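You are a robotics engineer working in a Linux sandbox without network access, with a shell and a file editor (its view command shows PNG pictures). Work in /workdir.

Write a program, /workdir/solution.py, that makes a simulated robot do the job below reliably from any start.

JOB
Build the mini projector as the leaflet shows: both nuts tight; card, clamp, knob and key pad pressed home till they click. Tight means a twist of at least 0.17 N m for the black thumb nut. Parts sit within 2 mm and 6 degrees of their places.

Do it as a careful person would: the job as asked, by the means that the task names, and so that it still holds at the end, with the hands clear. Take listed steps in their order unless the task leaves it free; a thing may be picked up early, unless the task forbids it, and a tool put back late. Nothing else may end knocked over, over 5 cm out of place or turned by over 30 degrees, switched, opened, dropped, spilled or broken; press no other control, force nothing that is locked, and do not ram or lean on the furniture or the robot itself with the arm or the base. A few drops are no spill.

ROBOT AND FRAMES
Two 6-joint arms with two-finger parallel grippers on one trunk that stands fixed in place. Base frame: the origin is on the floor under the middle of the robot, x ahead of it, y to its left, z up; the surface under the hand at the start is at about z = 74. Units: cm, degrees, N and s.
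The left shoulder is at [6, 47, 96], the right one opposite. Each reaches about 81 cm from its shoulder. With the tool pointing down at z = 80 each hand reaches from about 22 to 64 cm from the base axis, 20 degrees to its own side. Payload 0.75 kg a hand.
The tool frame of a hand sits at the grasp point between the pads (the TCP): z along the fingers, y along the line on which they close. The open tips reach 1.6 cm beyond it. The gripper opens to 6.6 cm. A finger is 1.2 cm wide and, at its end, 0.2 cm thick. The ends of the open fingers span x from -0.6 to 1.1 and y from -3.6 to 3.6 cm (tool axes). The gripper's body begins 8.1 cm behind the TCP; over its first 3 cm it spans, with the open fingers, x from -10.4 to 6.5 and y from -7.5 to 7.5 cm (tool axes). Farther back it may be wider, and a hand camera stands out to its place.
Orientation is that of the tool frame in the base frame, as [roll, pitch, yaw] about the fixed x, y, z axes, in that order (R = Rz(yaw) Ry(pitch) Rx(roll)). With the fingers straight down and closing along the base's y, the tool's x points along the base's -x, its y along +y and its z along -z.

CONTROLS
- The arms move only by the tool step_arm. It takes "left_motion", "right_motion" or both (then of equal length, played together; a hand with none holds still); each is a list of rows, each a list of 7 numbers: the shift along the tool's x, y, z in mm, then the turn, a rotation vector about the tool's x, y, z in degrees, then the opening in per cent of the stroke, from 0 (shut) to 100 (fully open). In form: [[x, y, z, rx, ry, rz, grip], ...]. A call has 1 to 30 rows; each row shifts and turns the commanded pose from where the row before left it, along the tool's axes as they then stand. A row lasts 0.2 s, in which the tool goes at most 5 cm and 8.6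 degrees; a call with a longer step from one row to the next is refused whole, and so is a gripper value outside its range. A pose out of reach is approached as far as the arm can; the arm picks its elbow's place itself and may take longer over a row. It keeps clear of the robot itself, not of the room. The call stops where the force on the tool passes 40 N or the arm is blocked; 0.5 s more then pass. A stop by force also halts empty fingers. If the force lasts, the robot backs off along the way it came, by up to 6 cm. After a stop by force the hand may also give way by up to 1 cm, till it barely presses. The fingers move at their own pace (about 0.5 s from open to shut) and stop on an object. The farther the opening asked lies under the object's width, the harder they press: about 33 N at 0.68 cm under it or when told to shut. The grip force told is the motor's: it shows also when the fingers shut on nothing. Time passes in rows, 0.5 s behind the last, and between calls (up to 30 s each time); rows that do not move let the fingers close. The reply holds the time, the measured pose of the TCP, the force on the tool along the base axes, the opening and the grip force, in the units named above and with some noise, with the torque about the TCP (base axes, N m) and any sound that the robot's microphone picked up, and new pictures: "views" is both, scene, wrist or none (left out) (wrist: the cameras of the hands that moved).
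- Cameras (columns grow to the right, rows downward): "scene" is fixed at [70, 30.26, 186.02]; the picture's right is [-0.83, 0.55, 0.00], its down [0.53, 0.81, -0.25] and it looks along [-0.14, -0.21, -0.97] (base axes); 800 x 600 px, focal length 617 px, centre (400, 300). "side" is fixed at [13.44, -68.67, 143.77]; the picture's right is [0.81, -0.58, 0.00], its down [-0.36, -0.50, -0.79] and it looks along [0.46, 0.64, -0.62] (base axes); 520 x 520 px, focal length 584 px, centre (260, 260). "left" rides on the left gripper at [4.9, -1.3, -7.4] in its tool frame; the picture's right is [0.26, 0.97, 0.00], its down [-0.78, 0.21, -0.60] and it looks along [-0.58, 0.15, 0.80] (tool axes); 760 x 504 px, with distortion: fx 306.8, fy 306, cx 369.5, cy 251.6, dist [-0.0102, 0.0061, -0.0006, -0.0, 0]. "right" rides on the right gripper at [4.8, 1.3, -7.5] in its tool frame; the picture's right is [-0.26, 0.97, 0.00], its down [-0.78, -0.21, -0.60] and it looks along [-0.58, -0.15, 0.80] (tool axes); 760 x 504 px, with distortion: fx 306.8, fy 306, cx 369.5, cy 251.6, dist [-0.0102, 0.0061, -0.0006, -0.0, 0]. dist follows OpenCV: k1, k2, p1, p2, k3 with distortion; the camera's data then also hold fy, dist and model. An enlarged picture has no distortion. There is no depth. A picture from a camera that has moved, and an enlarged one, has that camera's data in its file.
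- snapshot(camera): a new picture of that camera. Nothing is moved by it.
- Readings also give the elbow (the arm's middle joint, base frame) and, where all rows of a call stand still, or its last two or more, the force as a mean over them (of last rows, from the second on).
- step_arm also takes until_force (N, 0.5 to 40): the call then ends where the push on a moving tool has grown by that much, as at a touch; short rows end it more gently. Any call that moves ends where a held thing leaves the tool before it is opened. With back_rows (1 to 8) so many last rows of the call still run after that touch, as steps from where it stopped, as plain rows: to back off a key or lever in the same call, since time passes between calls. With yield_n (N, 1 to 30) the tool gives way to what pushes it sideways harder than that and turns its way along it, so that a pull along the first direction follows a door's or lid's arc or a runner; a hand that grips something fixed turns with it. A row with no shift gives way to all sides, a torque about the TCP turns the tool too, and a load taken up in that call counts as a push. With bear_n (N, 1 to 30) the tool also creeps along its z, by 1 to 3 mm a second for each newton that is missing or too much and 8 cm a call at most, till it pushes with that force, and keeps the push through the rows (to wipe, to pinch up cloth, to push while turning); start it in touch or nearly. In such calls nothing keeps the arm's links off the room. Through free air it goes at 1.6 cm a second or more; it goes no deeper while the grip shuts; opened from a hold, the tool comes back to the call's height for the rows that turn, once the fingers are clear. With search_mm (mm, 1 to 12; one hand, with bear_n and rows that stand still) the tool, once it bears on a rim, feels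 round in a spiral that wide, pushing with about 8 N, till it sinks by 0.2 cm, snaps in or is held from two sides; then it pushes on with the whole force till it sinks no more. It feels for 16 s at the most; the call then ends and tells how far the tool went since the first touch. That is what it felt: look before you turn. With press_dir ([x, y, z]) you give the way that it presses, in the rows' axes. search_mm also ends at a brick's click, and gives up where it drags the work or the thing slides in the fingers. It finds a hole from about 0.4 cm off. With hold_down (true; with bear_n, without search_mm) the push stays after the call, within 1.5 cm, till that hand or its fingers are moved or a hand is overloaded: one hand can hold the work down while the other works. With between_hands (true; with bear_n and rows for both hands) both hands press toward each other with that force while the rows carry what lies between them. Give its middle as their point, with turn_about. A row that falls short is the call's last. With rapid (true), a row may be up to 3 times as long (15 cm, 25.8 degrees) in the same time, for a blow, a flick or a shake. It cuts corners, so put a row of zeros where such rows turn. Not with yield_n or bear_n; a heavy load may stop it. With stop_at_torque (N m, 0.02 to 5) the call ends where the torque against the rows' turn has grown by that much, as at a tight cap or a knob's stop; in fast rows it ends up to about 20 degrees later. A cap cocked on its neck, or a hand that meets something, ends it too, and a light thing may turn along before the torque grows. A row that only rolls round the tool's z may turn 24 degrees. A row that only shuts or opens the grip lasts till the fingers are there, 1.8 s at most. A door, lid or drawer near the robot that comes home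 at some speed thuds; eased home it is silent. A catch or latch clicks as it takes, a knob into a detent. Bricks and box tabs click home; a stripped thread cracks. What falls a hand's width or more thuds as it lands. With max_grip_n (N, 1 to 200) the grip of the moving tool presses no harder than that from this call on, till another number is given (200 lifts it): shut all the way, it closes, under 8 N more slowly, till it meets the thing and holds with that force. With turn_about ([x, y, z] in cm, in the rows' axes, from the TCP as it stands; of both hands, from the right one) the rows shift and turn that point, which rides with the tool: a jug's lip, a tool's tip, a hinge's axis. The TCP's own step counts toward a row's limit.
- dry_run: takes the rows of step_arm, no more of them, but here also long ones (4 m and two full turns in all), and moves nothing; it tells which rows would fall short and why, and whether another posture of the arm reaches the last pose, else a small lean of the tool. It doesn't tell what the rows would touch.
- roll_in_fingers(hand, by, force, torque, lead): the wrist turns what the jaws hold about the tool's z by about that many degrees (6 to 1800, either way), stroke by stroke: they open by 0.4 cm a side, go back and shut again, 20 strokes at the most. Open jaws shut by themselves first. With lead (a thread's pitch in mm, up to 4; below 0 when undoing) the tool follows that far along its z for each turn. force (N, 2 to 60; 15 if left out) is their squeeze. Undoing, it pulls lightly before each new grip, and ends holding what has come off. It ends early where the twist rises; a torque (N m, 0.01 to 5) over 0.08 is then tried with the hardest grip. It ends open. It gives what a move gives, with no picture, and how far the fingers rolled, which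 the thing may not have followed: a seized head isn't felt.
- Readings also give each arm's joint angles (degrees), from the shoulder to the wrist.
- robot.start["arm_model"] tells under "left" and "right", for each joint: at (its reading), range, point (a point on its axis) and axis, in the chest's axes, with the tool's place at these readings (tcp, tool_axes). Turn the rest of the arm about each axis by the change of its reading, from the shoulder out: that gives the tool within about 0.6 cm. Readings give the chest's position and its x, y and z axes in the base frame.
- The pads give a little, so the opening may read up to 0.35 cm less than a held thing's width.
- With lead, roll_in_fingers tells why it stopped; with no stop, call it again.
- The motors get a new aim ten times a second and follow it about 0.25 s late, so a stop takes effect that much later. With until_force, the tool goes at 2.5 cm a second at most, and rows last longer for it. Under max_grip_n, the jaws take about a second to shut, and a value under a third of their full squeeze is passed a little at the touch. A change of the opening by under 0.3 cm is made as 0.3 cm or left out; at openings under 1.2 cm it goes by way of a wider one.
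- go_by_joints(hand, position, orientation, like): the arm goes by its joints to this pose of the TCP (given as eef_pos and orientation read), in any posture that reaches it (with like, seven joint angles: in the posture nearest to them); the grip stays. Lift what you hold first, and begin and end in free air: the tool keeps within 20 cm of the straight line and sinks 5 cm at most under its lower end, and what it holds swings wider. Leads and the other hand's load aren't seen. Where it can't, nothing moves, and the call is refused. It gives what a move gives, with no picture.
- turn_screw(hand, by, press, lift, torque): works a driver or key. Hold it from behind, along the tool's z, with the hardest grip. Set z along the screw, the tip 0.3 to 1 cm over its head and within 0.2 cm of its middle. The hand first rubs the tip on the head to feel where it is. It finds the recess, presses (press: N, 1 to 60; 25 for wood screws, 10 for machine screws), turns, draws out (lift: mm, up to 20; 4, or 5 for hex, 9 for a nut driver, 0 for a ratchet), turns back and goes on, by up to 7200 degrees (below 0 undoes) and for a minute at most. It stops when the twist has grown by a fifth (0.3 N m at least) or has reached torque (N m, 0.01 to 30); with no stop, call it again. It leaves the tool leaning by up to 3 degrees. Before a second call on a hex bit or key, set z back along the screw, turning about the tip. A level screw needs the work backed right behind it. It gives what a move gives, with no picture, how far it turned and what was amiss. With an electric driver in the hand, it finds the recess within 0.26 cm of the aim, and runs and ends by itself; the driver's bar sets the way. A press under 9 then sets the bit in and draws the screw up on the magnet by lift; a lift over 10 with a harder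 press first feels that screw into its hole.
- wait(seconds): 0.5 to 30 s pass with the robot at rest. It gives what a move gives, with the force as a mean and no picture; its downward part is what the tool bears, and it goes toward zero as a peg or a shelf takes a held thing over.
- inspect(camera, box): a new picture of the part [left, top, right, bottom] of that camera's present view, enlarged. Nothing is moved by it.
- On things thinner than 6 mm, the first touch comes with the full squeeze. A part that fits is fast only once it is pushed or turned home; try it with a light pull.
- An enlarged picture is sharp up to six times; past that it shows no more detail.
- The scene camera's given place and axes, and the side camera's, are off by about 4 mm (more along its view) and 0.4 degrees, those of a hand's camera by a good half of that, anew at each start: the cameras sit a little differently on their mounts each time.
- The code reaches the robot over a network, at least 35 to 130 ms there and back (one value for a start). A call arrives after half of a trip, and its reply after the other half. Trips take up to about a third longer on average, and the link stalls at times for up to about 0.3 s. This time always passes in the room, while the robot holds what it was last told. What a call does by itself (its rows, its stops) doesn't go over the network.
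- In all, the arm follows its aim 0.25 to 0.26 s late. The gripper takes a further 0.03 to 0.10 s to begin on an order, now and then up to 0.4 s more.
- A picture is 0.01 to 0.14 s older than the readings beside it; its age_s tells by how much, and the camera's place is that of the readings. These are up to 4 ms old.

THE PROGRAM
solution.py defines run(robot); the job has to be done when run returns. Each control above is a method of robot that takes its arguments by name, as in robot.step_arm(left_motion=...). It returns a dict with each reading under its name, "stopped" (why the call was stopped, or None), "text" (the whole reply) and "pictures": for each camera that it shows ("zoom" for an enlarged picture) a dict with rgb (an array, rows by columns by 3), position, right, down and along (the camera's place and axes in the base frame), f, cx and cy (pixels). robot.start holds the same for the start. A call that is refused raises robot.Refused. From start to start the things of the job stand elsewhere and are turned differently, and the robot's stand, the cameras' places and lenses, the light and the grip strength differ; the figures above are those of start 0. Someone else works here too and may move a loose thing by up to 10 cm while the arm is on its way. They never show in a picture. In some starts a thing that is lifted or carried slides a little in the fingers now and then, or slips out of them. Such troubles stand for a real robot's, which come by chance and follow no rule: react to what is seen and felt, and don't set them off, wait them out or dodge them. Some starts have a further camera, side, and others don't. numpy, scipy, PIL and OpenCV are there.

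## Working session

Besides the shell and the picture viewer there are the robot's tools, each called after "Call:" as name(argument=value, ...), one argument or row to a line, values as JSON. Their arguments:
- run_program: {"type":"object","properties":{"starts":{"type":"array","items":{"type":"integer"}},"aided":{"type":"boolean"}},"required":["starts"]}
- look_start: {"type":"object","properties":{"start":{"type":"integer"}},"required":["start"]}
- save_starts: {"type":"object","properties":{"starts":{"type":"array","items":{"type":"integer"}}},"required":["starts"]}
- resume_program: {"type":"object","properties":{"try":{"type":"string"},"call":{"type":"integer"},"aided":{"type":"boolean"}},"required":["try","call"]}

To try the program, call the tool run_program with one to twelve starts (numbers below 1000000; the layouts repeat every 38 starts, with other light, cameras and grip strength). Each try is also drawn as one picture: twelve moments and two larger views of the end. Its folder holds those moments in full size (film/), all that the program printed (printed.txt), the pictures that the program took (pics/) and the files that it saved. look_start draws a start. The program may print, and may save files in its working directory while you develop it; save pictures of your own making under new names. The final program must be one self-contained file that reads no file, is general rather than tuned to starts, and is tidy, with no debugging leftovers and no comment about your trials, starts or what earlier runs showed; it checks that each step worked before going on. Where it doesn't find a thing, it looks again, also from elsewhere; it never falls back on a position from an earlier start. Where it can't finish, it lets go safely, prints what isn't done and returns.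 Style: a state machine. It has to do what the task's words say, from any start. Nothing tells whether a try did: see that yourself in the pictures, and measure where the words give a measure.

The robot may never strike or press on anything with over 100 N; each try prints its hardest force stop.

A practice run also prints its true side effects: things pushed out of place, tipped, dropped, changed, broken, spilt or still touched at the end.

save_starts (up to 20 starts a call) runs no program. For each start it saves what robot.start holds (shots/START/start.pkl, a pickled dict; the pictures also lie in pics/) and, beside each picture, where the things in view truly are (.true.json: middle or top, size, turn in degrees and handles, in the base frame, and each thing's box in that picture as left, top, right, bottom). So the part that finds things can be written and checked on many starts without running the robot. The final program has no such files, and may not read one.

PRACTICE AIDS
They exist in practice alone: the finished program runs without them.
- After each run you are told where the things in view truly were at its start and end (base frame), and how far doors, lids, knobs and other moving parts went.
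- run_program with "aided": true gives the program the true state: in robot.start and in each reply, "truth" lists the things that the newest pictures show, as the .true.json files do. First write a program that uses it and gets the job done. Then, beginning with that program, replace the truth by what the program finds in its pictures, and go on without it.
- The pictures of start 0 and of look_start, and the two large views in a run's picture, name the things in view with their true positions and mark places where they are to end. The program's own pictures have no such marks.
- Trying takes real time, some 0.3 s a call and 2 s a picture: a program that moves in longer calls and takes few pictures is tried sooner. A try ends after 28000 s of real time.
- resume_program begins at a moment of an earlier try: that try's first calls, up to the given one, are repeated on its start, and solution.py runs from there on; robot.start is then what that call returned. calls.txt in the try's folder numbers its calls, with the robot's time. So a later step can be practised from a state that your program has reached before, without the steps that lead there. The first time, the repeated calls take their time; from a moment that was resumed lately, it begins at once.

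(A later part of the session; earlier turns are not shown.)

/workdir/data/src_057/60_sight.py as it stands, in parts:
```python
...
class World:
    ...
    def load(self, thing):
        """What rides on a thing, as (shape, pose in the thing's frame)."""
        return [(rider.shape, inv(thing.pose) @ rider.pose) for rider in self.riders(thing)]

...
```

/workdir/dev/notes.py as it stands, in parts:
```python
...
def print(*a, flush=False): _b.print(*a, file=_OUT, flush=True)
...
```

View /workdir/runs/057_start148/film.png

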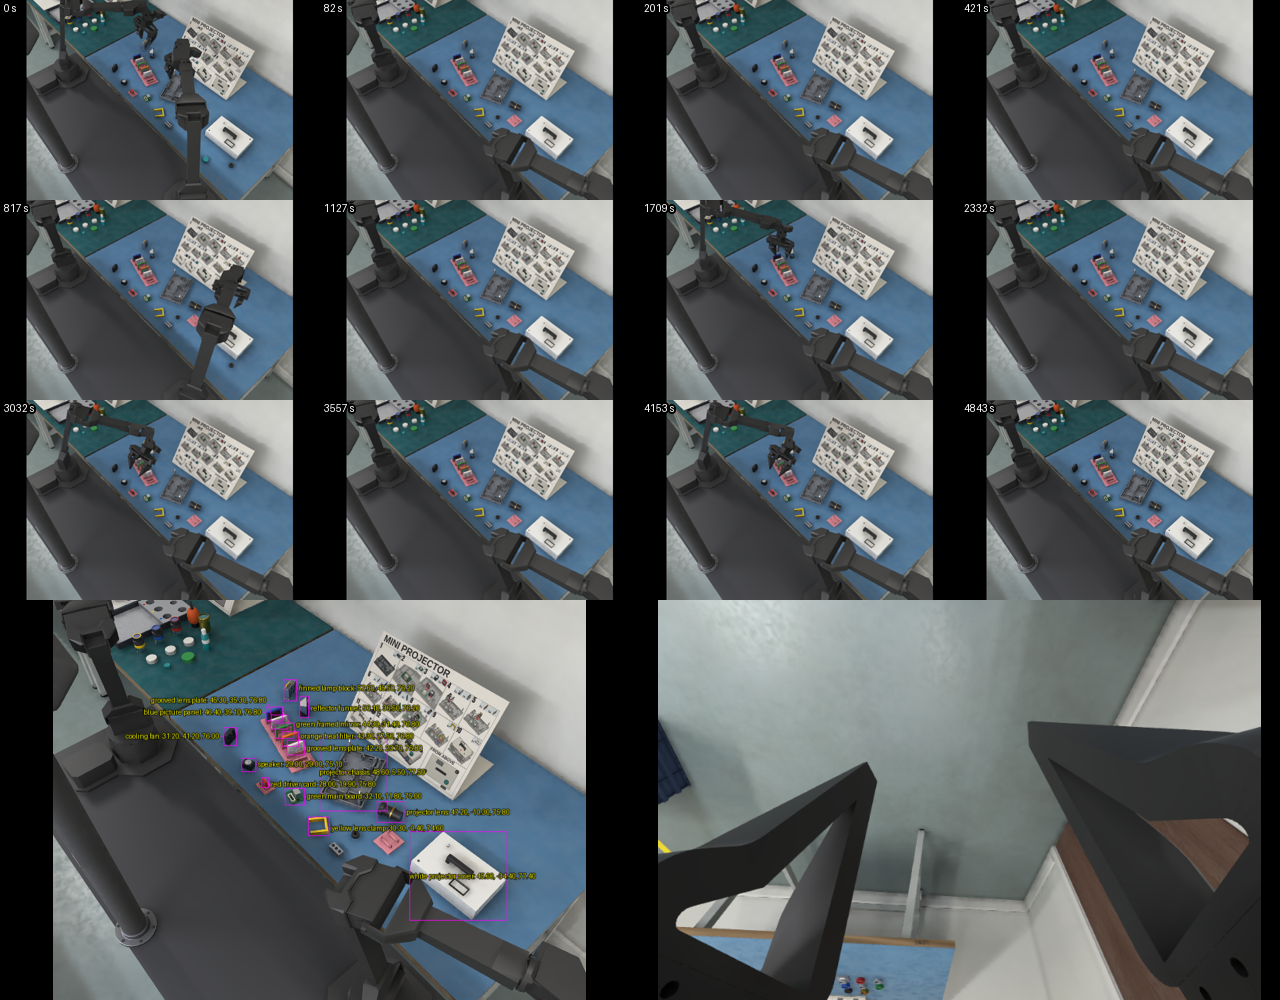

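```bash
cd /workdir; cat src/60_sight.py
```

```text
# ---------------------------------------------------------------- what is where

ON_TABLE = spread(3.0, 0.02, 0.1, 20)
TUMBLED = spread(3.0, 0.3, 5, 20)
IN_HOLDER = spread(0.05, 0.02, 0.8, 0.8)
SNUG, NARROW, WIDE = ((0.05, 0.5),), ((0.05, 0.5), (0.5, 6)), ((0.15, 1.5), (0.9, 12))
PLAY = spread(0.04, 0.03, 0.8, 0.8)


def model_error(ray, radius):
    """The covariance that blur and small faults of a model leave in a pose, for a thing of this size at this ray."""
    blur = 0.008 + 0.0006 * np.linalg.norm(ray)
    cov = np.diag(np.square([blur] * 3 + [0.08 * DEG + blur / radius] * 3))
    cov[:3, :3] += np.outer(ray, ray) * (blur / radius) ** 2
    cov[3:, 3:] += (np.eye(3) - np.outer(unit(ray), unit(ray))) * (1.5 * blur / radius) ** 2
    return cov


class Thing(Frame):
    def __init__(self, belief, name):
        super().__init__(belief, None, np.eye(4), np.zeros((6, 6)))
        self.become(name)
        self.found = self.seated = self.sought = self.doubtful = self.lost = False
        self.grip, self.moves, self.shunned, self.sheen, self.least = None, 0, [], 0.0, 1.0

    def become(self, name):
        self.name, self.kind, self.shape = name, KINDS[name], KINDS[name].shape

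    @property
    def host(self):
        return self.parent if isinstance(self.parent, Thing) else None

    @property
    def held(self):
        return self.parent is not None and not self.host

    @property
    def known(self):
        return self.found and (not self.host or self.host.known)

    @property
    def centre(self):
        return apply(self.pose, self.shape.centre)


class World:
    """The things on the table, and the looks that find them and keep the arms' calibration."""

    def __init__(self, robot):
        self.robot, self.belief = robot, Belief()
        self.arms = {hand: Arm(robot, self.belief, hand) for hand in HANDS}
        self.cameras = {hand: arm.camera for hand, arm in self.arms.items()}
        self.cameras["scene"] = Frame(self.belief, None, camera_pose(robot.start["pictures"]["scene"]), spread(0.4, 0.8, 0.4, 0.4))
        self.cloths = {eye: View(robot.start["pictures"][eye], camera).cloth for eye, camera in self.cameras.items()}
        self.things = [Thing(self.belief, name) for name in list(KINDS) + list(PAIRS) if name != "projector"]
        self.table, self.reserved, self.phantoms = np.zeros((0, 2), np.float32), [], []
        for holder in self.things:
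            for name, site in holder.kind.sites:
                thing = next(t for t in self.missing() if t.name == name)
                thing.attach(holder, site, IN_HOLDER)
                thing.found = True

    def named(self, name):
        return next(thing for thing in self.things if thing.name == name)

    def missing(self):
        return [thing for thing in self.things if not thing.found]

    def riders(self, frame):
        return [thing for thing in self.things if thing.found and thing.rides_on(frame)]

    def load(self, thing):
        """What rides on a thing, as (shape, pose in the thing's frame)."""
        return [(rider.shape, inv(thing.pose) @ rider.pose) for rider in self.riders(thing)]

    def forget(self, thing):
        thing.attach(None, thing.pose, TUMBLED)
        thing.found, thing.seated, thing.sought, thing.least = False, False, True, 1.0
        thing.lost = thing.doubtful = bool(thing.kind.pinches) and thing.name != "chassis"

    def close_up(self, chassis):
        """Once the cover is on, the chassis and all that it holds count as one thing."""
        self.things = [thing for thing in self.things if not thing.rides_on(chassis)]
        chassis.become("projector")

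    def obstacles(self, *without):
        left_out = [thing for frame in without for thing in [frame] + self.riders(frame)]
        return [(PLATFORM, np.eye(4))] + [(t.shape, t.pose) for t in self.things if t.known and t not in left_out]

    def occluders(self, view, *without):
        items = self.obstacles(*without)
        for arm in self.arms.values():
            items += arm.hand_items() + ([] if arm.camera is view.camera else arm.link_items())
        return items

    def room(self, points, *without):
        """How far places on the table (... x 2) are from every thing and from the table's edge."""
        points = np.concatenate([points, np.zeros(points.shape[:-1] + (1,))], -1)
        sides = ConvexHull(self.table).equations
        room = -(points[..., :2] @ sides[:, :2].T + sides[:, 2]).max(-1) - 1
        for shape, pose in self.obstacles(*without) + self.reserved:
            points[..., 2] = apply(pose, shape.centre)[2]
            outside = np.abs(apply(inv(pose), points) - shape.centre) - (shape.high - shape.centre)
            room = np.minimum(room, np.linalg.norm(np.maximum(outside, 0), axis=-1))
        return room

    def view(self, eye, centre=None, radius=0.0):
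        """A new picture from a camera, enlarged round a place if one is given."""
        picture, camera = self.robot.start["pictures"][eye], self.cameras[eye]
        size = np.array(picture["rgb"].shape[1::-1])
        low, span = np.zeros(2), size
        if centre is not None:
            whole = View(picture, camera)
            span = size * np.clip(2 * max(radius, 5.6) * whole.scale_at(centre) / size[1], 1 / 6, 1)
            low = np.clip(whole.project(centre) - span / 2, 0, size - span)
        corners = [int(round(v)) for v in (*low, *(low + span))]
        reply = self.robot.inspect(camera=eye, box=corners)
        for arm in self.arms.values():
            arm.heard += reply["text"]
        return View(reply["pictures"]["zoom"], camera, self.cloths[eye])

    # -- measuring known things

    def lever(self, camera, frame, shape):
        """How the error terms move a shape, about its centre, as the camera sees it."""
        return adjoint(shift(*-apply(frame.pose, shape.centre))) @ (frame.sway() - camera.sway())

    def doubt(self, camera, frame, shape):
        H = self.lever(camera, frame, shape)
        return H @ self.belief.cov @ H.T

    def absorb(self, camera, frame, shape, found):
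        """Feeds what a fit adds to its prior into the filter. A thing that has clearly moved is loosened first."""
        posterior = np.linalg.inv(found.cov)
        noise = np.linalg.inv(posterior - 0.999 * np.linalg.inv(found.prior))
        seen = offset(shape, frame.pose, found.start) + noise @ posterior @ offset(shape, found.start, found.pose)
        noise = noise + model_error(apply(frame.pose, shape.centre) - camera.pose[:3, 3], shape.radius)
        if isinstance(frame, Thing) and seen @ np.linalg.solve(self.doubt(camera, frame, shape) + noise, seen) > 30:
            frame.loosen(spread(0.5, 0.5, 5, 5) if frame.parent else spread(0.5, 0.01, 0.05, 5))
        self.belief.update(self.lever(camera, frame, shape), seen, noise)

    def pinched(self, thing, pose):
        """Whether both fingers would touch a held thing at this pose."""
        arm = self.arms[thing.parent.parent.hand]
        pads = [[(TIP_MIDDLE + x, side * arm.opening / 2, TIP - z) for x in (-0.25, 0, 0.25) for z in (0, 0.5, 1)] for side in (1, -1)]
        return all(thing.shape.distance(apply(inv(pose) @ arm.pose, pad), 1.0) < 0.3 for pad in pads)

    def measure(self, view, thing, slacks, least=0.27, lead=1.18):
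        """Fits a known thing in a view, allowing in turn for each slack (cm, degrees). A slacker fit is believed
        only if it is better by this lead. True if the thing was seen."""
        others, riders, tried, least = self.occluders(view, thing), self.load(thing), [], min(least, thing.least)
        for move, spin in slacks:
            free = spread(move, move, spin, spin) if thing.parent else spread(move, 0.05, 0.3, spin)
            if thing.held:
                pivot = adjoint(shift(*-thing.centre) @ thing.parent.pose @ shift(*PINCH))
                free = pivot @ np.diag(np.square([move, move / 3, move, spin * DEG / 3, spin * DEG, spin * DEG / 3])) @ pivot.T
            prior = 1.5 * self.doubt(view.camera, thing, thing.shape) + free
            found = fit(view, thing.shape, thing.pose, prior, others, riders)
            tried.append(Fit(thing.pose) if thing.held and not self.pinched(thing, found.pose) else found)
            if tried[-1].merit > least + 0.15:
                break
        found = max(tried, key=lambda f: f.merit / lead ** min(tried.index(f), 1.3))
        note("measure", thing, view, found)
        if found.merit > least:
            self.absorb(view.camera, thing, thing.shape, found)
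        return found.merit > least

    def turned_round(self, view, thing):
        """Whether a thing on the table fits the view better after a quarter or half turn."""
        others, prior, poses = self.occluders(view, thing), spread(0.25, 0.05, 0.5, 3), [thing.pose]
        for angle in (180,) if thing.kind.large else (90, 180, 270):
            pose = shift(*thing.centre) @ turn(2, angle) @ shift(*-thing.centre) @ thing.pose
            if not any(thing.kind.alike(pose @ guise, other, 0.1) for other in poses for guise in thing.kind.guises):
                poses.append(pose)
        fits = [fit(view, thing.shape, pose, prior, others) for pose in poses] if len(poses) > 1 else [Fit(thing.pose)]
        best = max(fits, key=lambda found: found.merit)
        note("turns", thing.name, np.array([found.merit for found in fits]))
        if best.merit > fits[0].merit + 0.03:
            self.enter(thing, view.camera, best)
        return best.merit > fits[0].merit + 0.03

    def audit(self):
        """Checks with the scene camera that no cloth shows where a thing should be. Returns the things that have moved."""
        view, moved = self.view("scene"), []
        cloth = np.linalg.norm(view.departure[..., 1:], axis=2) < 0.12
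        hidden = silhouette(view, [item for arm in self.arms.values() for item in arm.hand_items() + arm.link_items()], 3)
        for thing in self.things:
            if thing.found and not thing.parent and thing.name != "leaflet":
                body = cv2.erode(silhouette(view, [(thing.shape, thing.pose)]).astype(np.uint8), np.ones((5, 5), np.uint8)) > 0
                shown = cloth[body & ~hidden]
                if len(shown) > 0.5 * body.sum() and shown.sum() > 8 + (thing.sheen + 0.06) * len(shown):
                    note("audit", thing, shown.sum(), len(shown))
                    before = thing.pose
                    if not self.measure(self.view("scene", thing.centre, thing.shape.radius + 2), thing, WIDE):
                        self.forget(thing)
                    distance = gap(before, thing.pose)[0] if thing.found else np.inf
                    if distance < 2:
                        thing.sheen = min(shown.mean(), 0.6)
                    if distance >= 0.8:
                        moved.append(thing)
        return moved

    def measure_fingers(self, view, arm):
        """The fingers in the hand's own picture show how its camera is mounted."""
        shape = jaws(round(arm.opening, 2))
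        prior = 1.5 * self.doubt(view.camera, arm.tool, shape) + spread(0.02, 0.02, 0.1, 0.1)
        found = fit(view, shape, arm.pose, prior)
        note("fingers", arm, view, found)
        if found.merit > 0.4:
            self.absorb(view.camera, arm.tool, shape, found)

    # -- finding missing things

    def free_pixels(self, view):
        """Where the view shows the table, or its strip in the ledge's shade, with nothing known before it."""
        corners = np.vstack([self.table, self.table[self.table[:, 0] < LEDGE_FRONT + 3.5] - (3.5, 0)])
        slab = Shape([Solid([(x, y, z) for x, y in corners for z in (TABLE, TABLE + 0.1)], CLOTH, True)], 20)
        grid = pixel_grid((0, 0), view.size // 4 + 1) * 4
        places = view.on_plane(grid.reshape(-1, 2), TABLE)
        sides = slab.planes[np.abs(slab.planes[:, 2]) < 0.5]
        on_table = ((places @ sides[:, :3].T + sides[:, 3]).max(1) < -1).reshape(grid.shape[:2])
        on_table = np.kron(on_table, np.ones((4, 4), bool))[:view.size[1], :view.size[0]]
        margin = int(0.35 * view.scale_at(view.on_plane(view.size / 2, TABLE)) + 0.5)
        return on_table & ~silhouette(view, self.occluders(view), margin)

    def blobs(self, view, least):
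        """Unexplained patches of at least this area (square cm), as (pixel, radius in cm)."""
        marked = (np.linalg.norm(view.departure[..., 1:], axis=2) > 0.19) & self.free_pixels(view)
        marked = cv2.morphologyEx(marked.astype(np.uint8), cv2.MORPH_OPEN, np.ones((3, 3), np.uint8))
        _, _, stats, middles = cv2.connectedComponentsWithStats(marked)
        found = []
        for (_, _, width, height, area), uv in zip(stats[1:], middles[1:]):
            scale = view.scale_at(view.on_plane(uv, TABLE))
            if area > least * scale ** 2:
                found.append((uv, math.hypot(width, height) / 2 / scale))
        return found

    def guesses(self, view, direction, radius, names):
        """What the blob in this direction may be, as (merit, name, fit, contents)."""
        def ground(z):
            return view.on_plane(view.project(direction), z)

        large = KINDS[names[0]].large
        small = view.shrunk(min(1.0, (2.0 if large else 5.5) / view.scale_at(ground(TABLE))))
        matcher, drawn = Matcher(small, self.free_pixels(small)), []
        reach = int((0.4 * radius + 0.7) * small.scale_at(ground(TABLE)))
        for name in names:
            kind, contents = KINDS[name], self.load(self.named(name))
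            for rest, load in itertools.product(kind.rests[:kind.usual], [contents, []] if name == "cradle" and contents else [contents]):
                span = 360 // sum(np.allclose((rest @ twin)[2, :3], rest[2, :3]) for twin in kind.twins)
                for yaw in range(-20, 21, 5) if name == "leaflet" else range(0, span, 15):
                    pose = turn(2, yaw) @ rest
                    centre = apply(pose, kind.shape.centre)
                    pose = shift(*ground(centre[2]) - centre) @ pose
                    drawn.append((*matcher.slide([(kind.shape, np.eye(4))] + load, pose, reach), name, load))
        drawn.sort(key=lambda entry: -entry[0])
        chosen, others = [], self.occluders(view)
        for gain, pose, name, load in drawn:
            alike = [T for _, T, n, _ in chosen if n == name]
            fresh = all(gap(T, pose @ twin)[1] > 35 for T in alike for twin in KINDS[name].twins)
            if gain > 0.6 * drawn[0][0] > 0 and len(chosen) < 6 and len(alike) < max(3, 6 // len(names)) and fresh:
                chosen.append((gain / drawn[0][0], pose, name, load))
        results = []
        for share, pose, name, load in chosen:
            shape = KINDS[name].shape
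            pose = matcher.slide([(shape, np.eye(4))] + load, pose, reach // 2)[1]
            centre = apply(pose, shape.centre)
            H = adjoint(shift(*-centre)) @ view.camera.sway()
            errors, ray = np.sqrt(np.diag(H @ self.belief.cov @ H.T)), np.r_[centre - view.pose[:3, 3], 0, 0, 0]
            prior = spread(*[0.5 if large else 0.2] * 2, 0.5 + errors[3:5].max() / DEG, 6)
            found = fit(view, shape, pose, prior + np.outer(ray, ray) * (errors[2] / ray[2]) ** 2, others, load, 2)
            colours = likeness(view, shape, found.pose, others + [(s, found.pose @ T) for s, T in load])
            note("guess", name, view, found, share, colours)
            results.append((found.merit * (0.5 + 0.5 * share) * (0.6 + 0.4 * colours), name, found, load))
        return results

    def lay(self, thing, pose):
        """Notes that a thing lies on the table, in the rest nearest to this pose."""
        level, usual = thing.kind.levelled(pose), thing.kind.rest_near(pose)[0] < thing.kind.usual
        level = raised(level, TABLE - apply(level, thing.shape.vertices)[:, 2].min())
        thing.attach(None, level, ON_TABLE if usual and thing.name != "leaflet" else TUMBLED)
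        thing.found, thing.sheen = True, 0.0

    def enter(self, thing, camera, found):
        self.lay(thing, found.pose)
        self.absorb(camera, thing, thing.shape, found)

    def inland(self, view, point):
        """How far a place is inside the cloth's edge."""
        return cv2.pointPolygonTest(cv2.convexHull(np.vstack([self.table, view.table]).astype(np.float32)), point[:2].tolist(), True)

    def credible(self, view, thing, pose):
        """A part has to lie over the cloth within reach, not behind the leaflet, and not where the scene camera
        has taken something else for it."""
        centre, leaflet = apply(pose, thing.shape.centre), self.named("leaflet")
        depth, side, _ = apply(inv(leaflet.pose), centre)
        mistaken = any(name == thing.name and np.linalg.norm(centre[:2] - place) < 1.5 for name, place in self.phantoms)
        return (self.inland(view, centre) > -0.5 and not (leaflet.found and depth > 1 and abs(side) < 25)
                and min(np.linalg.norm((centre - shoulder)[:2]) for shoulder in SHOULDER.values()) < 82
                and not (mistaken and np.linalg.norm(view.pose[:3, 3] - centre) > 60))

    def discover(self, eye):
        """Looks for the missing things among what a camera shows on the table."""
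        view = self.view(eye)
        if eye == "scene" and not len(self.table):
            self.table = view.table
        for least, wanted in ((150, lambda t: t.name == "leaflet"), (40, lambda t: t.kind.large),
                              (1.2, lambda t: not t.kind.large), (1.2, lambda t: not t.kind.large)):
            names = list(dict.fromkeys(t.name for t in self.missing() if wanted(t)))
            guesses, stand = [], view.pose
            for uv, radius in self.blobs(view, least) if names else []:
                place = view.on_plane(uv, TABLE + 1.5)
                if least > 100:
                    guesses += self.guesses(view, place, radius, names)
                elif radius < 9 or least > 10:
                    guesses += self.guesses(self.view(eye, place, radius + 4), place, radius, names)
            guesses.sort(key=lambda guess: -guess[0] * np.clip(0.65 + 0.1 * self.inland(view, guess[2].pose[:3, 3]), 0.6, 1))
            for merit, name, found, contents in guesses:
                thing = next((t for t in self.missing() if t.name == name), None)
                if (thing and merit > 0.2 and (thing.kind.large or self.credible(view, thing, found.pose))
                        and clearance(thing.shape, found.pose, self.obstacles()[1:]) > -0.3):
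                    note("enter", name, view, found, merit)
                    self.enter(thing, view.camera, found.moved(view.pose @ inv(stand)))
                    for absent in [] if contents else self.riders(thing):
                        self.forget(absent)

    # -- finding parts that have fallen

    def glimpse(self, view, thing):
        """A frozen view and what it shows besides this thing, once the other things in it have been measured."""
        for other in self.things:
            if other.found and not other.parent and other is not thing and other.name != "leaflet":
                if view.inside(view.project(apply(other.pose, other.shape.wire))).mean() > (0.25 if other.kind.large else 0.9):
                    self.measure(view, other, NARROW)
        return view.frozen(), self.occluders(view, thing)

    def put(self, thing, found):
        """Notes that a fallen part lies as this fit has it: flat on the table, or else on what props it up."""
        pose = max((found.pose @ guise for guise in thing.kind.guises), key=lambda T: T[2, 2])
        if gap(thing.kind.levelled(pose), pose)[1] < 8 and apply(pose, thing.shape.vertices)[:, 2].min() < TABLE + 0.35:
            self.lay(thing, pose)
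            thing.fade(0.0, spread(0.2, 0.05, 1, 3))
        else:
            props = [(clearance(thing.shape, pose, [(t.shape, t.pose)] + [(s, t.pose @ T) for s, T in self.load(t)]), k)
                     for k, t in enumerate(self.things) if t.found and not t.parent and t is not thing and (t.kind.large or t.kind.sites)]
            room, k = min(props, default=(1.0, 0))
            thing.attach(self.things[k] if room < 0.6 else None, pose, spread(0.15, 0.15, 3, 3))
        thing.found, thing.least = True, max(0.14, 0.7 * found.merit)

    def rummage(self, eye, thing):
        """Looks for a fallen part where it last was, at every odd patch on the cloth, and on the holders and large things."""
        whole, best = self.view(eye), (0.13, None)
        places = [(whole.on_plane(uv, TABLE + 1), radius + 2) for uv, radius in self.blobs(whole, 0.8) if radius < 6 + thing.shape.radius]
        places += [(t.centre, t.shape.radius + 1) for t in self.things if t.found and t.name != "leaflet" and (t.kind.large or t.kind.sites)]
        places.sort(key=lambda entry: np.linalg.norm(entry[0] - thing.centre) - entry[1])
        for place, reach in [(np.r_[thing.centre[:2], TABLE + 2], 7)] + places[:12]:
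            if best[0] < 0.3 and whole.inside(whole.project(place)) and apply(inv(whole.pose), place)[2] > 10:
                view, others = self.glimpse(self.view(eye, place, reach + thing.shape.radius), thing)
                rated = [pair for pair in suspects(view, thing.kind, others, place, reach) if self.credible(view, thing, pair[1].pose)]
                note("rivals", thing, view, rated)
                best = max([best] + rated, key=lambda pair: pair[0])
        if best[1]:
            self.put(thing, best[1])

    def reconsider(self, looks, thing, rivals):
        """Rates in all looks the ways in which a part may lie, as (rating, fit): the earlier rivals and those that
        the last look suggests. The best is believed."""
        view, others = looks[-1]
        rivals = rivals[:5] + suspects(view, thing.kind, others, thing.centre, 4.5)[:4]
        rivals = distinct(thing.kind, [cross_check(looks, thing.shape, found) for _, found in rivals])
        rivals = [pair for pair in rivals if pair[0] > 0.13 and self.credible(view, thing, pair[1].pose)]
        note("rivals", thing, view, rivals)
        if rivals:
            self.put(thing, rivals[0][1])
        return rivals


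class SeatCheck:
    """Weighs over several views whether a part is in its seat or at some rival pose near it, both in its host's frame."""

    def __init__(self, world, thing, seat):
        self.world, self.thing, self.seat = world, thing, seat
        self.looks, self.merits, self.empty, self.rivals = [], [], [], []

    def fitted(self, look, local, free):
        (view, others, host, doubt), thing = look, self.thing
        lever = adjoint(shift(*apply(host, thing.host.shape.centre) - apply(host @ local, thing.shape.centre)))
        found = fit(view, thing.shape, host @ local, lever @ doubt @ lever.T + free, others, self.world.load(thing))
        found.pose = inv(host) @ found.pose
        return found

    def followed(self, rival):
        """A rival improved in each look in turn, with its mean merit in them all."""
        for look in self.looks:
            tried = self.fitted(look, rival.pose, 1.5 * rival.cov + spread(0.05, 0.05, 1, 1))
            rival = rival if tried.cov is None else tried
        rival.merit = np.mean([self.fitted(look, rival.pose, PLAY).merit for look in self.looks])
        return rival

    def apart(self, rival, distance):
        """Whether a fit is this far from the seat, without being deeper than the part can go."""
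        sunk = apply(rival.pose - self.seat, self.thing.shape.centre)[2] < -0.12
        return rival.cov is not None and not sunk and not self.thing.kind.alike(rival.pose, self.seat, distance)

    def add(self, view):
        thing, host, seat = self.thing, self.thing.host, self.thing.host.pose @ self.seat
        others = self.world.occluders(view, thing)
        look = (view.frozen(), others, host.pose, 1.5 * self.world.doubt(view.camera, host, host.shape))
        foot = adjoint(shift(*-apply(seat, thing.shape.centre)) @ seat)
        snug = self.fitted(look, self.seat, PLAY + foot @ spread(0, 0, 0 if thing.kind.large else 1.5, 0) @ foot.T)
        bare = host.name != "projector" and see_through(view, thing.shape, host.pose @ snug.pose, (host.shape, host.pose), others)
        self.looks.append(look)
        self.merits.append(snug.merit)
        self.empty.append(bare > 0.45)
        loose = [self.fitted(look, self.seat, spread(0.3, 0.5, tilt, 8)) for tilt in (8, 16)]
        rivals = [self.followed(rival) for rival in self.rivals + loose if self.apart(rival, 0.12)]
        self.rivals = sorted((rival for rival in rivals if self.apart(rival, 0.17)), key=lambda rival: -rival.merit)[:3]
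        note("verify", self, view, snug, loose[0], bare)

    @property
    def lead(self):
        """By how much the best rival beats the seat."""
        return self.rivals[0].merit - np.mean(self.merits) if self.rivals else 0.0

    def passes(self, margin):
        return self.lead < margin and np.where(self.empty, 0, self.merits).mean() > 0.23
```

View /workdir/runs/057_start148/pics/000_scene.png

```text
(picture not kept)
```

```bash
cd /workdir; export OMP_NUM_THREADS=1 OPENBLAS_NUM_THREADS=1; mkdir -p data/pics_057_148; cp runs/057_start148/pics/0[0-9][0-9]_* runs/057_start148/pics/1[0-9][0-9]_* runs/057_start148/pics/2[0-9][0-9]_* data/pics_057_148/ ; cp runs/057_start148/calls.txt data/pics_057_148/; cat runs/057_start148/pics/045_zoom.json; python - <<'E'
import json,glob,numpy as np
for f in sorted(glob.glob('/workdir/data/pics_057_148/*_zoom.json'))[:110]:
    d=json.load(open(f))
    p=np.array(d['position']); a=np.array(d['along'])
    r=np.array(d['right']); dn=np.array(d['down'])
    from PIL import Image
    w,h=Image.open(f[:-4]+'png').size
    ray=a+r*(w/2-d['cx'])/d['f']+dn*(h/2-d['cy'])/d['f']
    g=p+ray*(74-p[2])/ray[2]
    print(f.split('/')[-1][:3],p.round(0),g.round(0),round(d['f']),(w,h))
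E
```

```text
{"position": [37.67, -36.85, 105.36], "right": [-0.0904, 0.9936, -0.0678], "down": [0.7749, 0.1129, 0.6218], "along": [0.6255, 0.0037, -0.7802], "f": 305.1, "cx": 370.0, "cy": 251.4, "age_s": 0.019}004 [-24. -65. 192.] [38.  7. 74.] 824 (800, 600)
005 [-24. -65. 192.] [46. 30. 74.] 2818 (800, 600)
006 [-24. -65. 192.] [51.  6. 74.] 2576 (800, 600)
007 [-24. -65. 192.] [ 50. -33.  74.] 2122 (800, 600)
008 [-24. -65. 192.] [63. 50. 74.] 4946 (800, 600)
010 [-24. -65. 192.] [61. 40. 74.] 4921 (800, 600)
011 [-24. -65. 192.] [57. 36. 74.] 4921 (800, 600)
012 [-24. -65. 192.] [34. 44. 74.] 4946 (800, 600)
013 [-24. -65. 192.] [ 80. -15.  74.] 4227 (800, 600)
015 [-24. -65. 192.] [31. 31. 74.] 4946 (800, 600)
016 [-24. -65. 192.] [30. 20. 74.] 4921 (800, 600)
017 [-24. -65. 192.] [34. 12. 74.] 4946 (800, 600)
018 [-24. -65. 192.] [50. -9. 74.] 4946 (800, 600)
019 [-24. -65. 192.] [33.  0. 74.] 4946 (800, 600)
021 [-24. -65. 192.] [ 43. -16.  74.] 4516 (800, 600)
022 [-24. -65. 192.] [38. -8. 74.] 4946 (800, 600)
023 [-24. -65. 192.] [ 80. -15.  74.] 4254 (800, 600)
024 [-24. -65. 192.] [50. -9. 74.] 4946 (800, 600)
028 [ 46.  38. 101.] [51. 18. 74.] 305 (760, 505)
031 [ 36.  33. 103.] [57. 30. 74.] 305 (760, 505)
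033 [39. 25. 98.] [45. 40. 74.] 305 (760, 505)
036 [ 28.  13. 106.] [29. 20. 74.] 305 (760, 505)
037 [ 28.  13. 106.] [25. -5. 74.] 805 (760, 505)
038 [ 28.  13. 106.] [25. -5. 74.] 805 (760, 505)
043 [ 42. -28. 103.] [ 52. -47.  74.] 305 (760, 505)
045 [ 38. -37. 105.] [ 63. -35.  74.] 305 (760, 505)
048 [ 46. -41. 101.] [ 50. -23.  74.] 305 (760, 505)
051 [ 28. -14. 104.] [ 33. -20.  74.] 305 (760, 505)
052 [ 28. -14. 104.] [ 30. -12.  74.] 1211 (760, 505)
053 [ 28. -14. 104.] [ 30. -12.  74.] 1211 (760, 505)
057 [ 22.  32. 106.] [24. 49. 74.] 305 (760, 505)
058 [ 22.  32. 106.] [60. 46. 74.] 1460 (760, 505)
059 [ 22.  32. 106.] [60. 46. 74.] 1460 (760, 505)
064 [ 30. -31. 104.] [ 30. -48.  74.] 305 (760, 505)
068 [ 40.  29. 105.] [62. 25. 74.] 305 (760, 505)
069 [ 40.  29. 105.] [57. 46. 74.] 1125 (760, 505)
070 [ 40.  29. 105.] [76. 24. 74.] 1790 (760, 505)
071 [ 40.  29. 105.] [89. 30. 74.] 1126 (760, 505)
072 [ 40.  29. 105.] [57. 46. 74.] 1125 (760, 505)
073 [ 40.  29. 105.] [76. 24. 74.] 1790 (760, 505)
074 [ 40.  29. 105.] [89. 30. 74.] 1126 (760, 505)
078 [ 41. -29. 104.] [ 65. -24.  74.] 305 (760, 505)
079 [ 41. -29. 104.] [ 79. -17.  74.] 1182 (760, 505)
080 [ 41. -29. 104.] [ 79. -17.  74.] 1182 (760, 505)
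086 [ 50.  25. 102.] [82. 18. 74.] 305 (760, 505)
087 [ 50.  25. 102.] [88. 51. 74.] 932 (760, 505)
088 [ 50.  25. 102.] [90. 28. 74.] 1817 (760, 505)
089 [ 51.  25. 102.] [88. 51. 74.] 932 (760, 505)
090 [ 51.  25. 102.] [90. 28. 74.] 1817 (760, 505)
097 [ 51. -25. 101.] [ 87. -15.  74.] 305 (760, 505)
098 [ 51. -25. 102.] [ 78. -17.  74.] 901 (760, 505)
099 [ 51. -25. 102.] [ 78. -17.  74.] 901 (760, 505)
104 [ 55.  50. 105.] [75. 56. 74.] 305 (760, 505)
105 [ 55.  50. 105.] [61. 44. 74.] 740 (760, 505)
106 [ 55.  50. 105.] [68. 34. 74.] 594 (760, 505)
107 [ 55.  50. 105.] [68. 34. 74.] 594 (760, 505)
111 [ 53. -43. 105.] [ 77. -47.  74.] 305 (760, 505)
112 [ 53. -43. 105.] [ 66. -20.  74.] 1172 (760, 505)
113 [ 53. -43. 105.] [ 94. -33.  74.] 903 (760, 505)
114 [ 53. -43. 105.] [ 66. -20.  74.] 1172 (760, 505)
115 [ 53. -43. 105.] [ 94. -33.  74.] 903 (760, 505)
120 [-24. -65. 192.] [38.  7. 74.] 824 (800, 600)
121 [-24. -65. 192.] [ 80. -15.  74.] 4338 (800, 600)
122 [-24. -65. 192.] [ 80. -15.  74.] 4338 (800, 600)
123 [-24. -65. 192.] [38.  7. 74.] 824 (800, 600)
124 [-24. -65. 192.] [ 2.  1. 74.] 4622 (800, 600)
125 [-24. -65. 192.] [46. 31. 74.] 3186 (800, 600)
126 [-24. -65. 192.] [30. 21. 74.] 4946 (800, 600)
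127 [-24. -65. 192.] [53.  8. 74.] 3170 (800, 600)
129 [-24. -65. 192.] [ 43. -15.  74.] 4946 (800, 600)
130 [-24. -65. 192.] [ 49. -33.  74.] 2748 (800, 600)
131 [-24. -65. 192.] [ 80. -15.  74.] 4579 (800, 600)
133 [-24. -65. 192.] [38.  7. 74.] 824 (800, 600)
134 [-24. -65. 192.] [ 2.  1. 74.] 4778 (800, 600)
135 [-24. -65. 192.] [46. 31. 74.] 3264 (800, 600)
139 [42. -9. 95.] [ 49. -11.  74.] 713 (760, 505)
142 [ 47. -15.  95.] [ 48. -10.  74.] 719 (760, 505)
147 [41. 32. 99.] [41. 24. 74.] 703 (760, 505)
150 [37. 24. 99.] [43. 26. 74.] 706 (760, 505)
151 [37. 24. 99.] [50. 35. 74.] 305 (760, 505)
152 [37. 24. 99.] [31. 47. 74.] 949 (760, 505)
153 [37. 24. 99.] [32. 54. 74.] 1182 (760, 505)
154 [37. 24. 99.] [87. 31. 74.] 1819 (760, 505)
155 [37. 24. 99.] [87. 35. 74.] 1819 (760, 505)
156 [37. 24. 99.] [87. 38. 74.] 1819 (760, 505)
157 [37. 24. 99.] [87. 41. 74.] 1819 (760, 505)
158 [37. 24. 99.] [86. 43. 74.] 1817 (760, 505)
159 [37. 24. 99.] [86. 46. 74.] 1819 (760, 505)
160 [37. 24. 99.] [86. 48. 74.] 1819 (760, 505)
161 [37. 24. 99.] [86. 51. 74.] 1819 (760, 505)
162 [37. 24. 99.] [85. 56. 74.] 1821 (760, 505)
163 [37. 24. 99.] [31. 47. 74.] 949 (760, 505)
164 [37. 24. 99.] [32. 54. 74.] 1182 (760, 505)
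165 [37. 24. 99.] [87. 31. 74.] 1819 (760, 505)
166 [37. 24. 99.] [87. 35. 74.] 1819 (760, 505)
167 [37. 24. 99.] [87. 38. 74.] 1819 (760, 505)
168 [37. 24. 99.] [87. 41. 74.] 1819 (760, 505)
169 [37. 24. 99.] [86. 43. 74.] 1817 (760, 505)
170 [37. 24. 99.] [86. 46. 74.] 1819 (760, 505)
171 [37. 24. 99.] [86. 48. 74.] 1819 (760, 505)
172 [37. 24. 99.] [86. 51. 74.] 1819 (760, 505)
173 [37. 24. 99.] [85. 56. 74.] 1821 (760, 505)
178 [-24. -65. 192.] [38.  7. 74.] 824 (800, 600)
179 [-24. -65. 192.] [ 80. -15.  74.] 4227 (800, 600)
180 [-24. -65. 192.] [ 80. -15.  74.] 4227 (800, 600)
181 [-24. -65. 192.] [38.  7. 74.] 824 (800, 600)
182 [-24. -65. 192.] [45. 27. 74.] 4946 (800, 600)
183 [-24. -65. 192.] [46. 31. 74.] 3186 (800, 600)
184 [-24. -65. 192.] [53.  8. 74.] 3170 (800, 600)
186 [-24. -65. 192.] [30. 20. 74.] 4946 (800, 600)
```

```bash
cd /workdir; sed -n 1,150p src/40_vision.py; cat dev/sheet.py; cat dev/t_surv3.py
```

```text
# ---------------------------------------------------------------- pictures and model fitting

class View:
    """A distortion-free picture and the frame of its camera (x right, y down, z ahead)."""

    def __init__(self, picture, camera, usual=None):
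        self.rgb = np.ascontiguousarray(picture["rgb"][..., :3])
        self.f = float(picture["f"])
        self.centre = np.array([picture["cx"], picture["cy"]], float) - 0.5
        self.size = np.array(self.rgb.shape[1::-1])
        self.camera, self.usual, self.levels = camera, usual, {}

    @property
    def pose(self):
        return self.camera.pose

    def pixels(self, local):
        return local[..., :2] / np.maximum(local[..., 2:], 0.05) * self.f + self.centre

    def project(self, points):
        return self.pixels(apply(inv(self.pose), points))

    def inside(self, uv, margin=2):
        return ((uv >= margin) & (uv <= self.size - 1 - margin)).all(-1)

    def on_plane(self, uv, z):
        """Where the rays of these pixels meet a level plane."""
        uv = np.asarray(uv, float)
        rays = np.concatenate([(uv - self.centre) / self.f, np.ones(uv.shape[:-1] + (1,))], -1) @ self.pose[:3, :3].T
        return self.pose[:3, 3] + rays * ((z - self.pose[2, 3]) / np.minimum(rays[..., 2:], -1e-3))

    def scale_at(self, point):
        """Pixels to the centimetre at this place."""
        return self.f / max(1.0, apply(inv(self.pose), point)[2])

    def frozen(self):
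        """This view with its camera fixed where it now is."""
        view = copy.copy(self)
        view.camera = types.SimpleNamespace(pose=self.pose)
        return view

    def shrunk(self, factor):
        rgb = cv2.resize(self.rgb, None, fx=factor, fy=factor, interpolation=cv2.INTER_AREA)
        cx, cy = (self.centre + 0.5) * factor
        return View({"rgb": rgb, "f": self.f * factor, "cx": cx, "cy": cy}, self.camera, self.usual)

    def tones(self, blur):
        """The picture's log colours, smoothed by so many pixels."""
        blur = round(blur * 2) / 2
        if blur not in self.levels:
            self.levels[blur] = tone(cv2.GaussianBlur(self.rgb.astype(np.float32), (0, 0), blur))
        return self.levels[blur]

    def bluest(self):
        """The bluest tone of which the view shows much about the table's middle."""
        places = self.on_plane(pixel_grid((0, 0), self.size)[::4, ::4], TABLE)
        far = np.linalg.norm((places[..., :2] - (44, 0)) / (1, 2), axis=-1)
        some = self.tones(1.0)[::4, ::4][far <= np.percentile(far, 20)]
        return np.median(some[some[:, 1] <= np.percentile(some[:, 1], 35)], axis=0)

    def cloth(self):
        """The tone that the blue table cloth has in this picture, near its usual one under the camera's colour cast."""
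        usual, some = self.bluest() if self.usual is None else self.usual, self.tones(1.0)[::3, ::3]
        blue = np.linalg.norm((some - usual)[..., 1:], axis=2) < 0.17
        return np.median(some[blue], axis=0) if blue.mean() > 0.03 else usual

    def departure(self):
        return self.tones(0.5) - self.cloth

    def table(self):
        """The corners, in the base frame, of as much of the table as the view shows."""
        cloth = (np.linalg.norm(self.departure[..., 1:], axis=2) < 0.16).astype(np.uint8)
        cloth = cv2.morphologyEx(cloth, cv2.MORPH_OPEN, np.ones((7, 7), np.uint8))
        _, labels, stats, _ = cv2.connectedComponentsWithStats(cloth)
        wide = 1 + np.flatnonzero(stats[1:, 4] >= 0.15 * stats[1:, 4].max(initial=1))
        rows, columns = np.nonzero(np.isin(labels, wide)[::2, ::2])
        points = self.on_plane(2.0 * np.c_[columns, rows], TABLE)[:, :2] if len(rows) else np.zeros((0, 2))
        points = points[np.abs(points - (50, 0)).max(1) < 80].astype(np.float32)
        return cv2.convexHull(points)[:, 0] if len(points) else points

    def lookup(self, uv, blur):
        flat = uv.reshape(len(uv), -1, 2).astype(np.float32)
        found = cv2.remap(self.tones(blur), flat, None, cv2.INTER_LINEAR, borderMode=cv2.BORDER_REPLICATE)
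        return found.reshape(uv.shape[:-1] + (3,))


def camera_pose(picture):
    u, _, v = np.linalg.svd(np.array([picture["right"], picture["down"], picture["along"]], float).T)
    T = shift(*picture["position"])
    T[:3, :3] = u @ v
    return T


TONE_AXES = np.array([[0.45, 0.45, 0.45], [0.9, 0.0, -0.9], [-0.55, 1.1, -0.55]], np.float32)


def tone(rgb):
    """Lightness and two colour opponents, on a log scale so that light and colour cast are offsets."""
    logs = np.log(np.asarray(rgb, np.float32) + 10)
    return cv2.transform(logs, TONE_AXES) if logs.ndim == 3 else logs @ TONE_AXES.T


def cast(view, items, uv):
    """What the pixels would show of the (shape, pose) items: item index or -1, face, depth, colour."""
    rays = np.c_[(uv - view.centre) / view.f, np.ones(len(uv))].astype(np.float32)
    depth, owner, face = np.full(len(uv), np.inf, np.float32), np.full(len(uv), -1), np.zeros(len(uv), int)
    if not len(uv):
        return owner, face, depth, np.zeros((0, 3))
    u, v = np.ascontiguousarray(uv.T)
    to_camera = inv(view.pose)
    for k, (shape, pose) in enumerate(items):
        T = to_camera @ pose
        local = apply(T, shape.vertices)
        corners, starts = view.pixels(local), shape.vertex_start[:-1]
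        lows, highs = np.minimum.reduceat(corners, starts), np.maximum.reduceat(corners, starts)
        seen = (np.maximum.reduceat(local[:, 2], starts) > 0.1) & (lows < uv.max(0)).all(1) & (highs > uv.min(0)).all(1)
        normals = (shape.planes[:, :3] @ T[:3, :3].T).astype(np.float32)
        outside = (shape.planes[:, 3] - normals @ T[:3, 3]).astype(np.float32)
        for s in np.flatnonzero(seen):
            index = np.flatnonzero((u >= lows[s, 0]) & (u <= highs[s, 0]) & (v >= lows[s, 1]) & (v <= highs[s, 1]))
            if not len(index):
                continue
            a, b = shape.face_start[s], shape.face_start[s + 1]
            slope = normals[a:b] @ rays[index].T
            reach = -outside[a:b, None] / np.where(slope == 0, 1e-9, slope)
            entry = np.where(slope < 0, reach, -np.inf)
            near = entry.max(0)
            hit = (near < np.where(slope < 0, np.inf, reach).min(0)) & (near > 0) & (near < depth[index] - 1e-3)
            index = index[hit]
            depth[index], owner[index], face[index] = near[hit], k, a + entry[:, hit].argmax(0)
    colour = np.tile(np.array(CLOTH, float), (len(uv), 1))
    for k, (shape, pose) in enumerate(items):
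        faces = face[owner == k]
        colour[owner == k] = shape.colours[faces] * (0.68 + 0.32 * shape.planes[faces, :3] @ pose[2, :3])[:, None]
    return owner, face, depth, colour


class Outline:
    """The edges of a posed shape that a view should show, with the colour step expected across each.
    Where the hue changes, lightness is trusted less."""

    def __init__(self, view, shape, pose, others, limit, side=1.3, only=None):
        T = inv(view.pose) @ pose
        facing = ((inv(T)[:3, 3] - shape.samples)[:, None] * shape.normals).sum(2) > 0
        local = apply(T, shape.samples)
import sys,cv2,numpy as np
ims=[cv2.resize(cv2.imread('/workdir/runs/%s/o%03d.jpg'%(a.split(':')[0],int(n))),(456,302)) for a in sys.argv[1:] for n in a.split(':')[1].split(',')]
while len(ims)%3: ims.append(ims[0]*0)
cv2.imwrite('/tmp/s.png',np.vstack([np.hstack(ims[i:i+3]) for i in range(0,len(ims),3)]))
# replay the survey of a saved dev run from its stored zooms; errors of the things relative to their median
import sys; sys.path.insert(0,'/workdir/dev')
from ld import *
import json,cv2,pickle,io,contextlib
def pic(f):
    d=json.load(open(f)); d['rgb']=cv2.imread(f.replace('.json','.png'))[...,::-1].copy(); return d
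class Replay:
    Refused=KeyError
    def __init__(s,run,start,last):
        s.start=dict(start,pictures={k:pic('/workdir/runs/%s/pics/000_%s.json'%(run,k)) for k in start['pictures']})
        s.fs=[f for f in sorted(glob.glob('/workdir/runs/%s/pics/*_zoom.json'%run)) if int(os.path.basename(f)[:3])<=last+2]
        s.meta=[json.load(open(f)) for f in s.fs]
    def inspect(s,camera,box):
        p=s.start['pictures'][camera]; l,t,r,b=box; want=np.array([l,t,r,b],float)
        def err(m):
            k=m['f']/p['f']; l2,t2=p['cx']-m['cx']/k,p['cy']-m['cy']/k
            return np.abs(np.array([l2,t2,l2+800/k,t2+600/k])-want).sum()+1000*(np.linalg.norm(np.array(m['position'])-p['position'])>1)
        i=min(range(len(s.fs)),key=lambda i:err(s.meta[i])); return dict(pictures=dict(zoom=pic(s.fs[i])),text='')
G['note']=lambda *a:None
for run in sys.argv[1:]:
    c=min(int(re.findall(r's(\d+)\.pkl',f)[0]) for f in glob.glob('/workdir/runs/%s/s*.pkl'%run))
    with contextlib.redirect_stdout(io.StringIO()): old=state(run,c)
    truth=pickle.load(open('/workdir/runs/%s/views.pkl'%run,'rb'))[0]['truth']
    w=G['World'](Replay(run,old.robot.start,c))
    for h in w.arms: w.arms[h].joints.take(old.arms[h].joints.read)
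    w.discover('scene')
    for tag,world in (('old',old.world),('new',w)):
        E={}
        for x in world.things:
            cs=[np.array(t['centre']) for t in truth if G['_TN'].get(x.name,'#') in t['name']]
            if x.known and cs: E[x.name]=min((x.centre-p for p in cs),key=np.linalg.norm)[:2] if x.name!='nut' else None
        E={k:v for k,v in E.items() if v is not None}; m=np.median(list(E.values()),0)
        print(run,tag,'median',m.round(1),'rel',' '.join('%s %.1f'%(n,np.linalg.norm(E[n]-m)) for n in ('chassis','cover','mirror','card','lens','fan','clamp','board') if n in E),'missing',[t.name for t in world.missing()],flush=True)
```

```bash
cd /workdir; python - <<'E'
import cv2,numpy as np
fs=['004','043','051','064']
ims=[cv2.resize(cv2.imread('data/pics_057_148/%s_zoom.png'%f),(700,480)) for f in fs]
cv2.imwrite('/tmp/s.png',np.vstack([np.hstack(ims[:2]),np.hstack(ims[2:])]))
E
```

```text
(no output)
```

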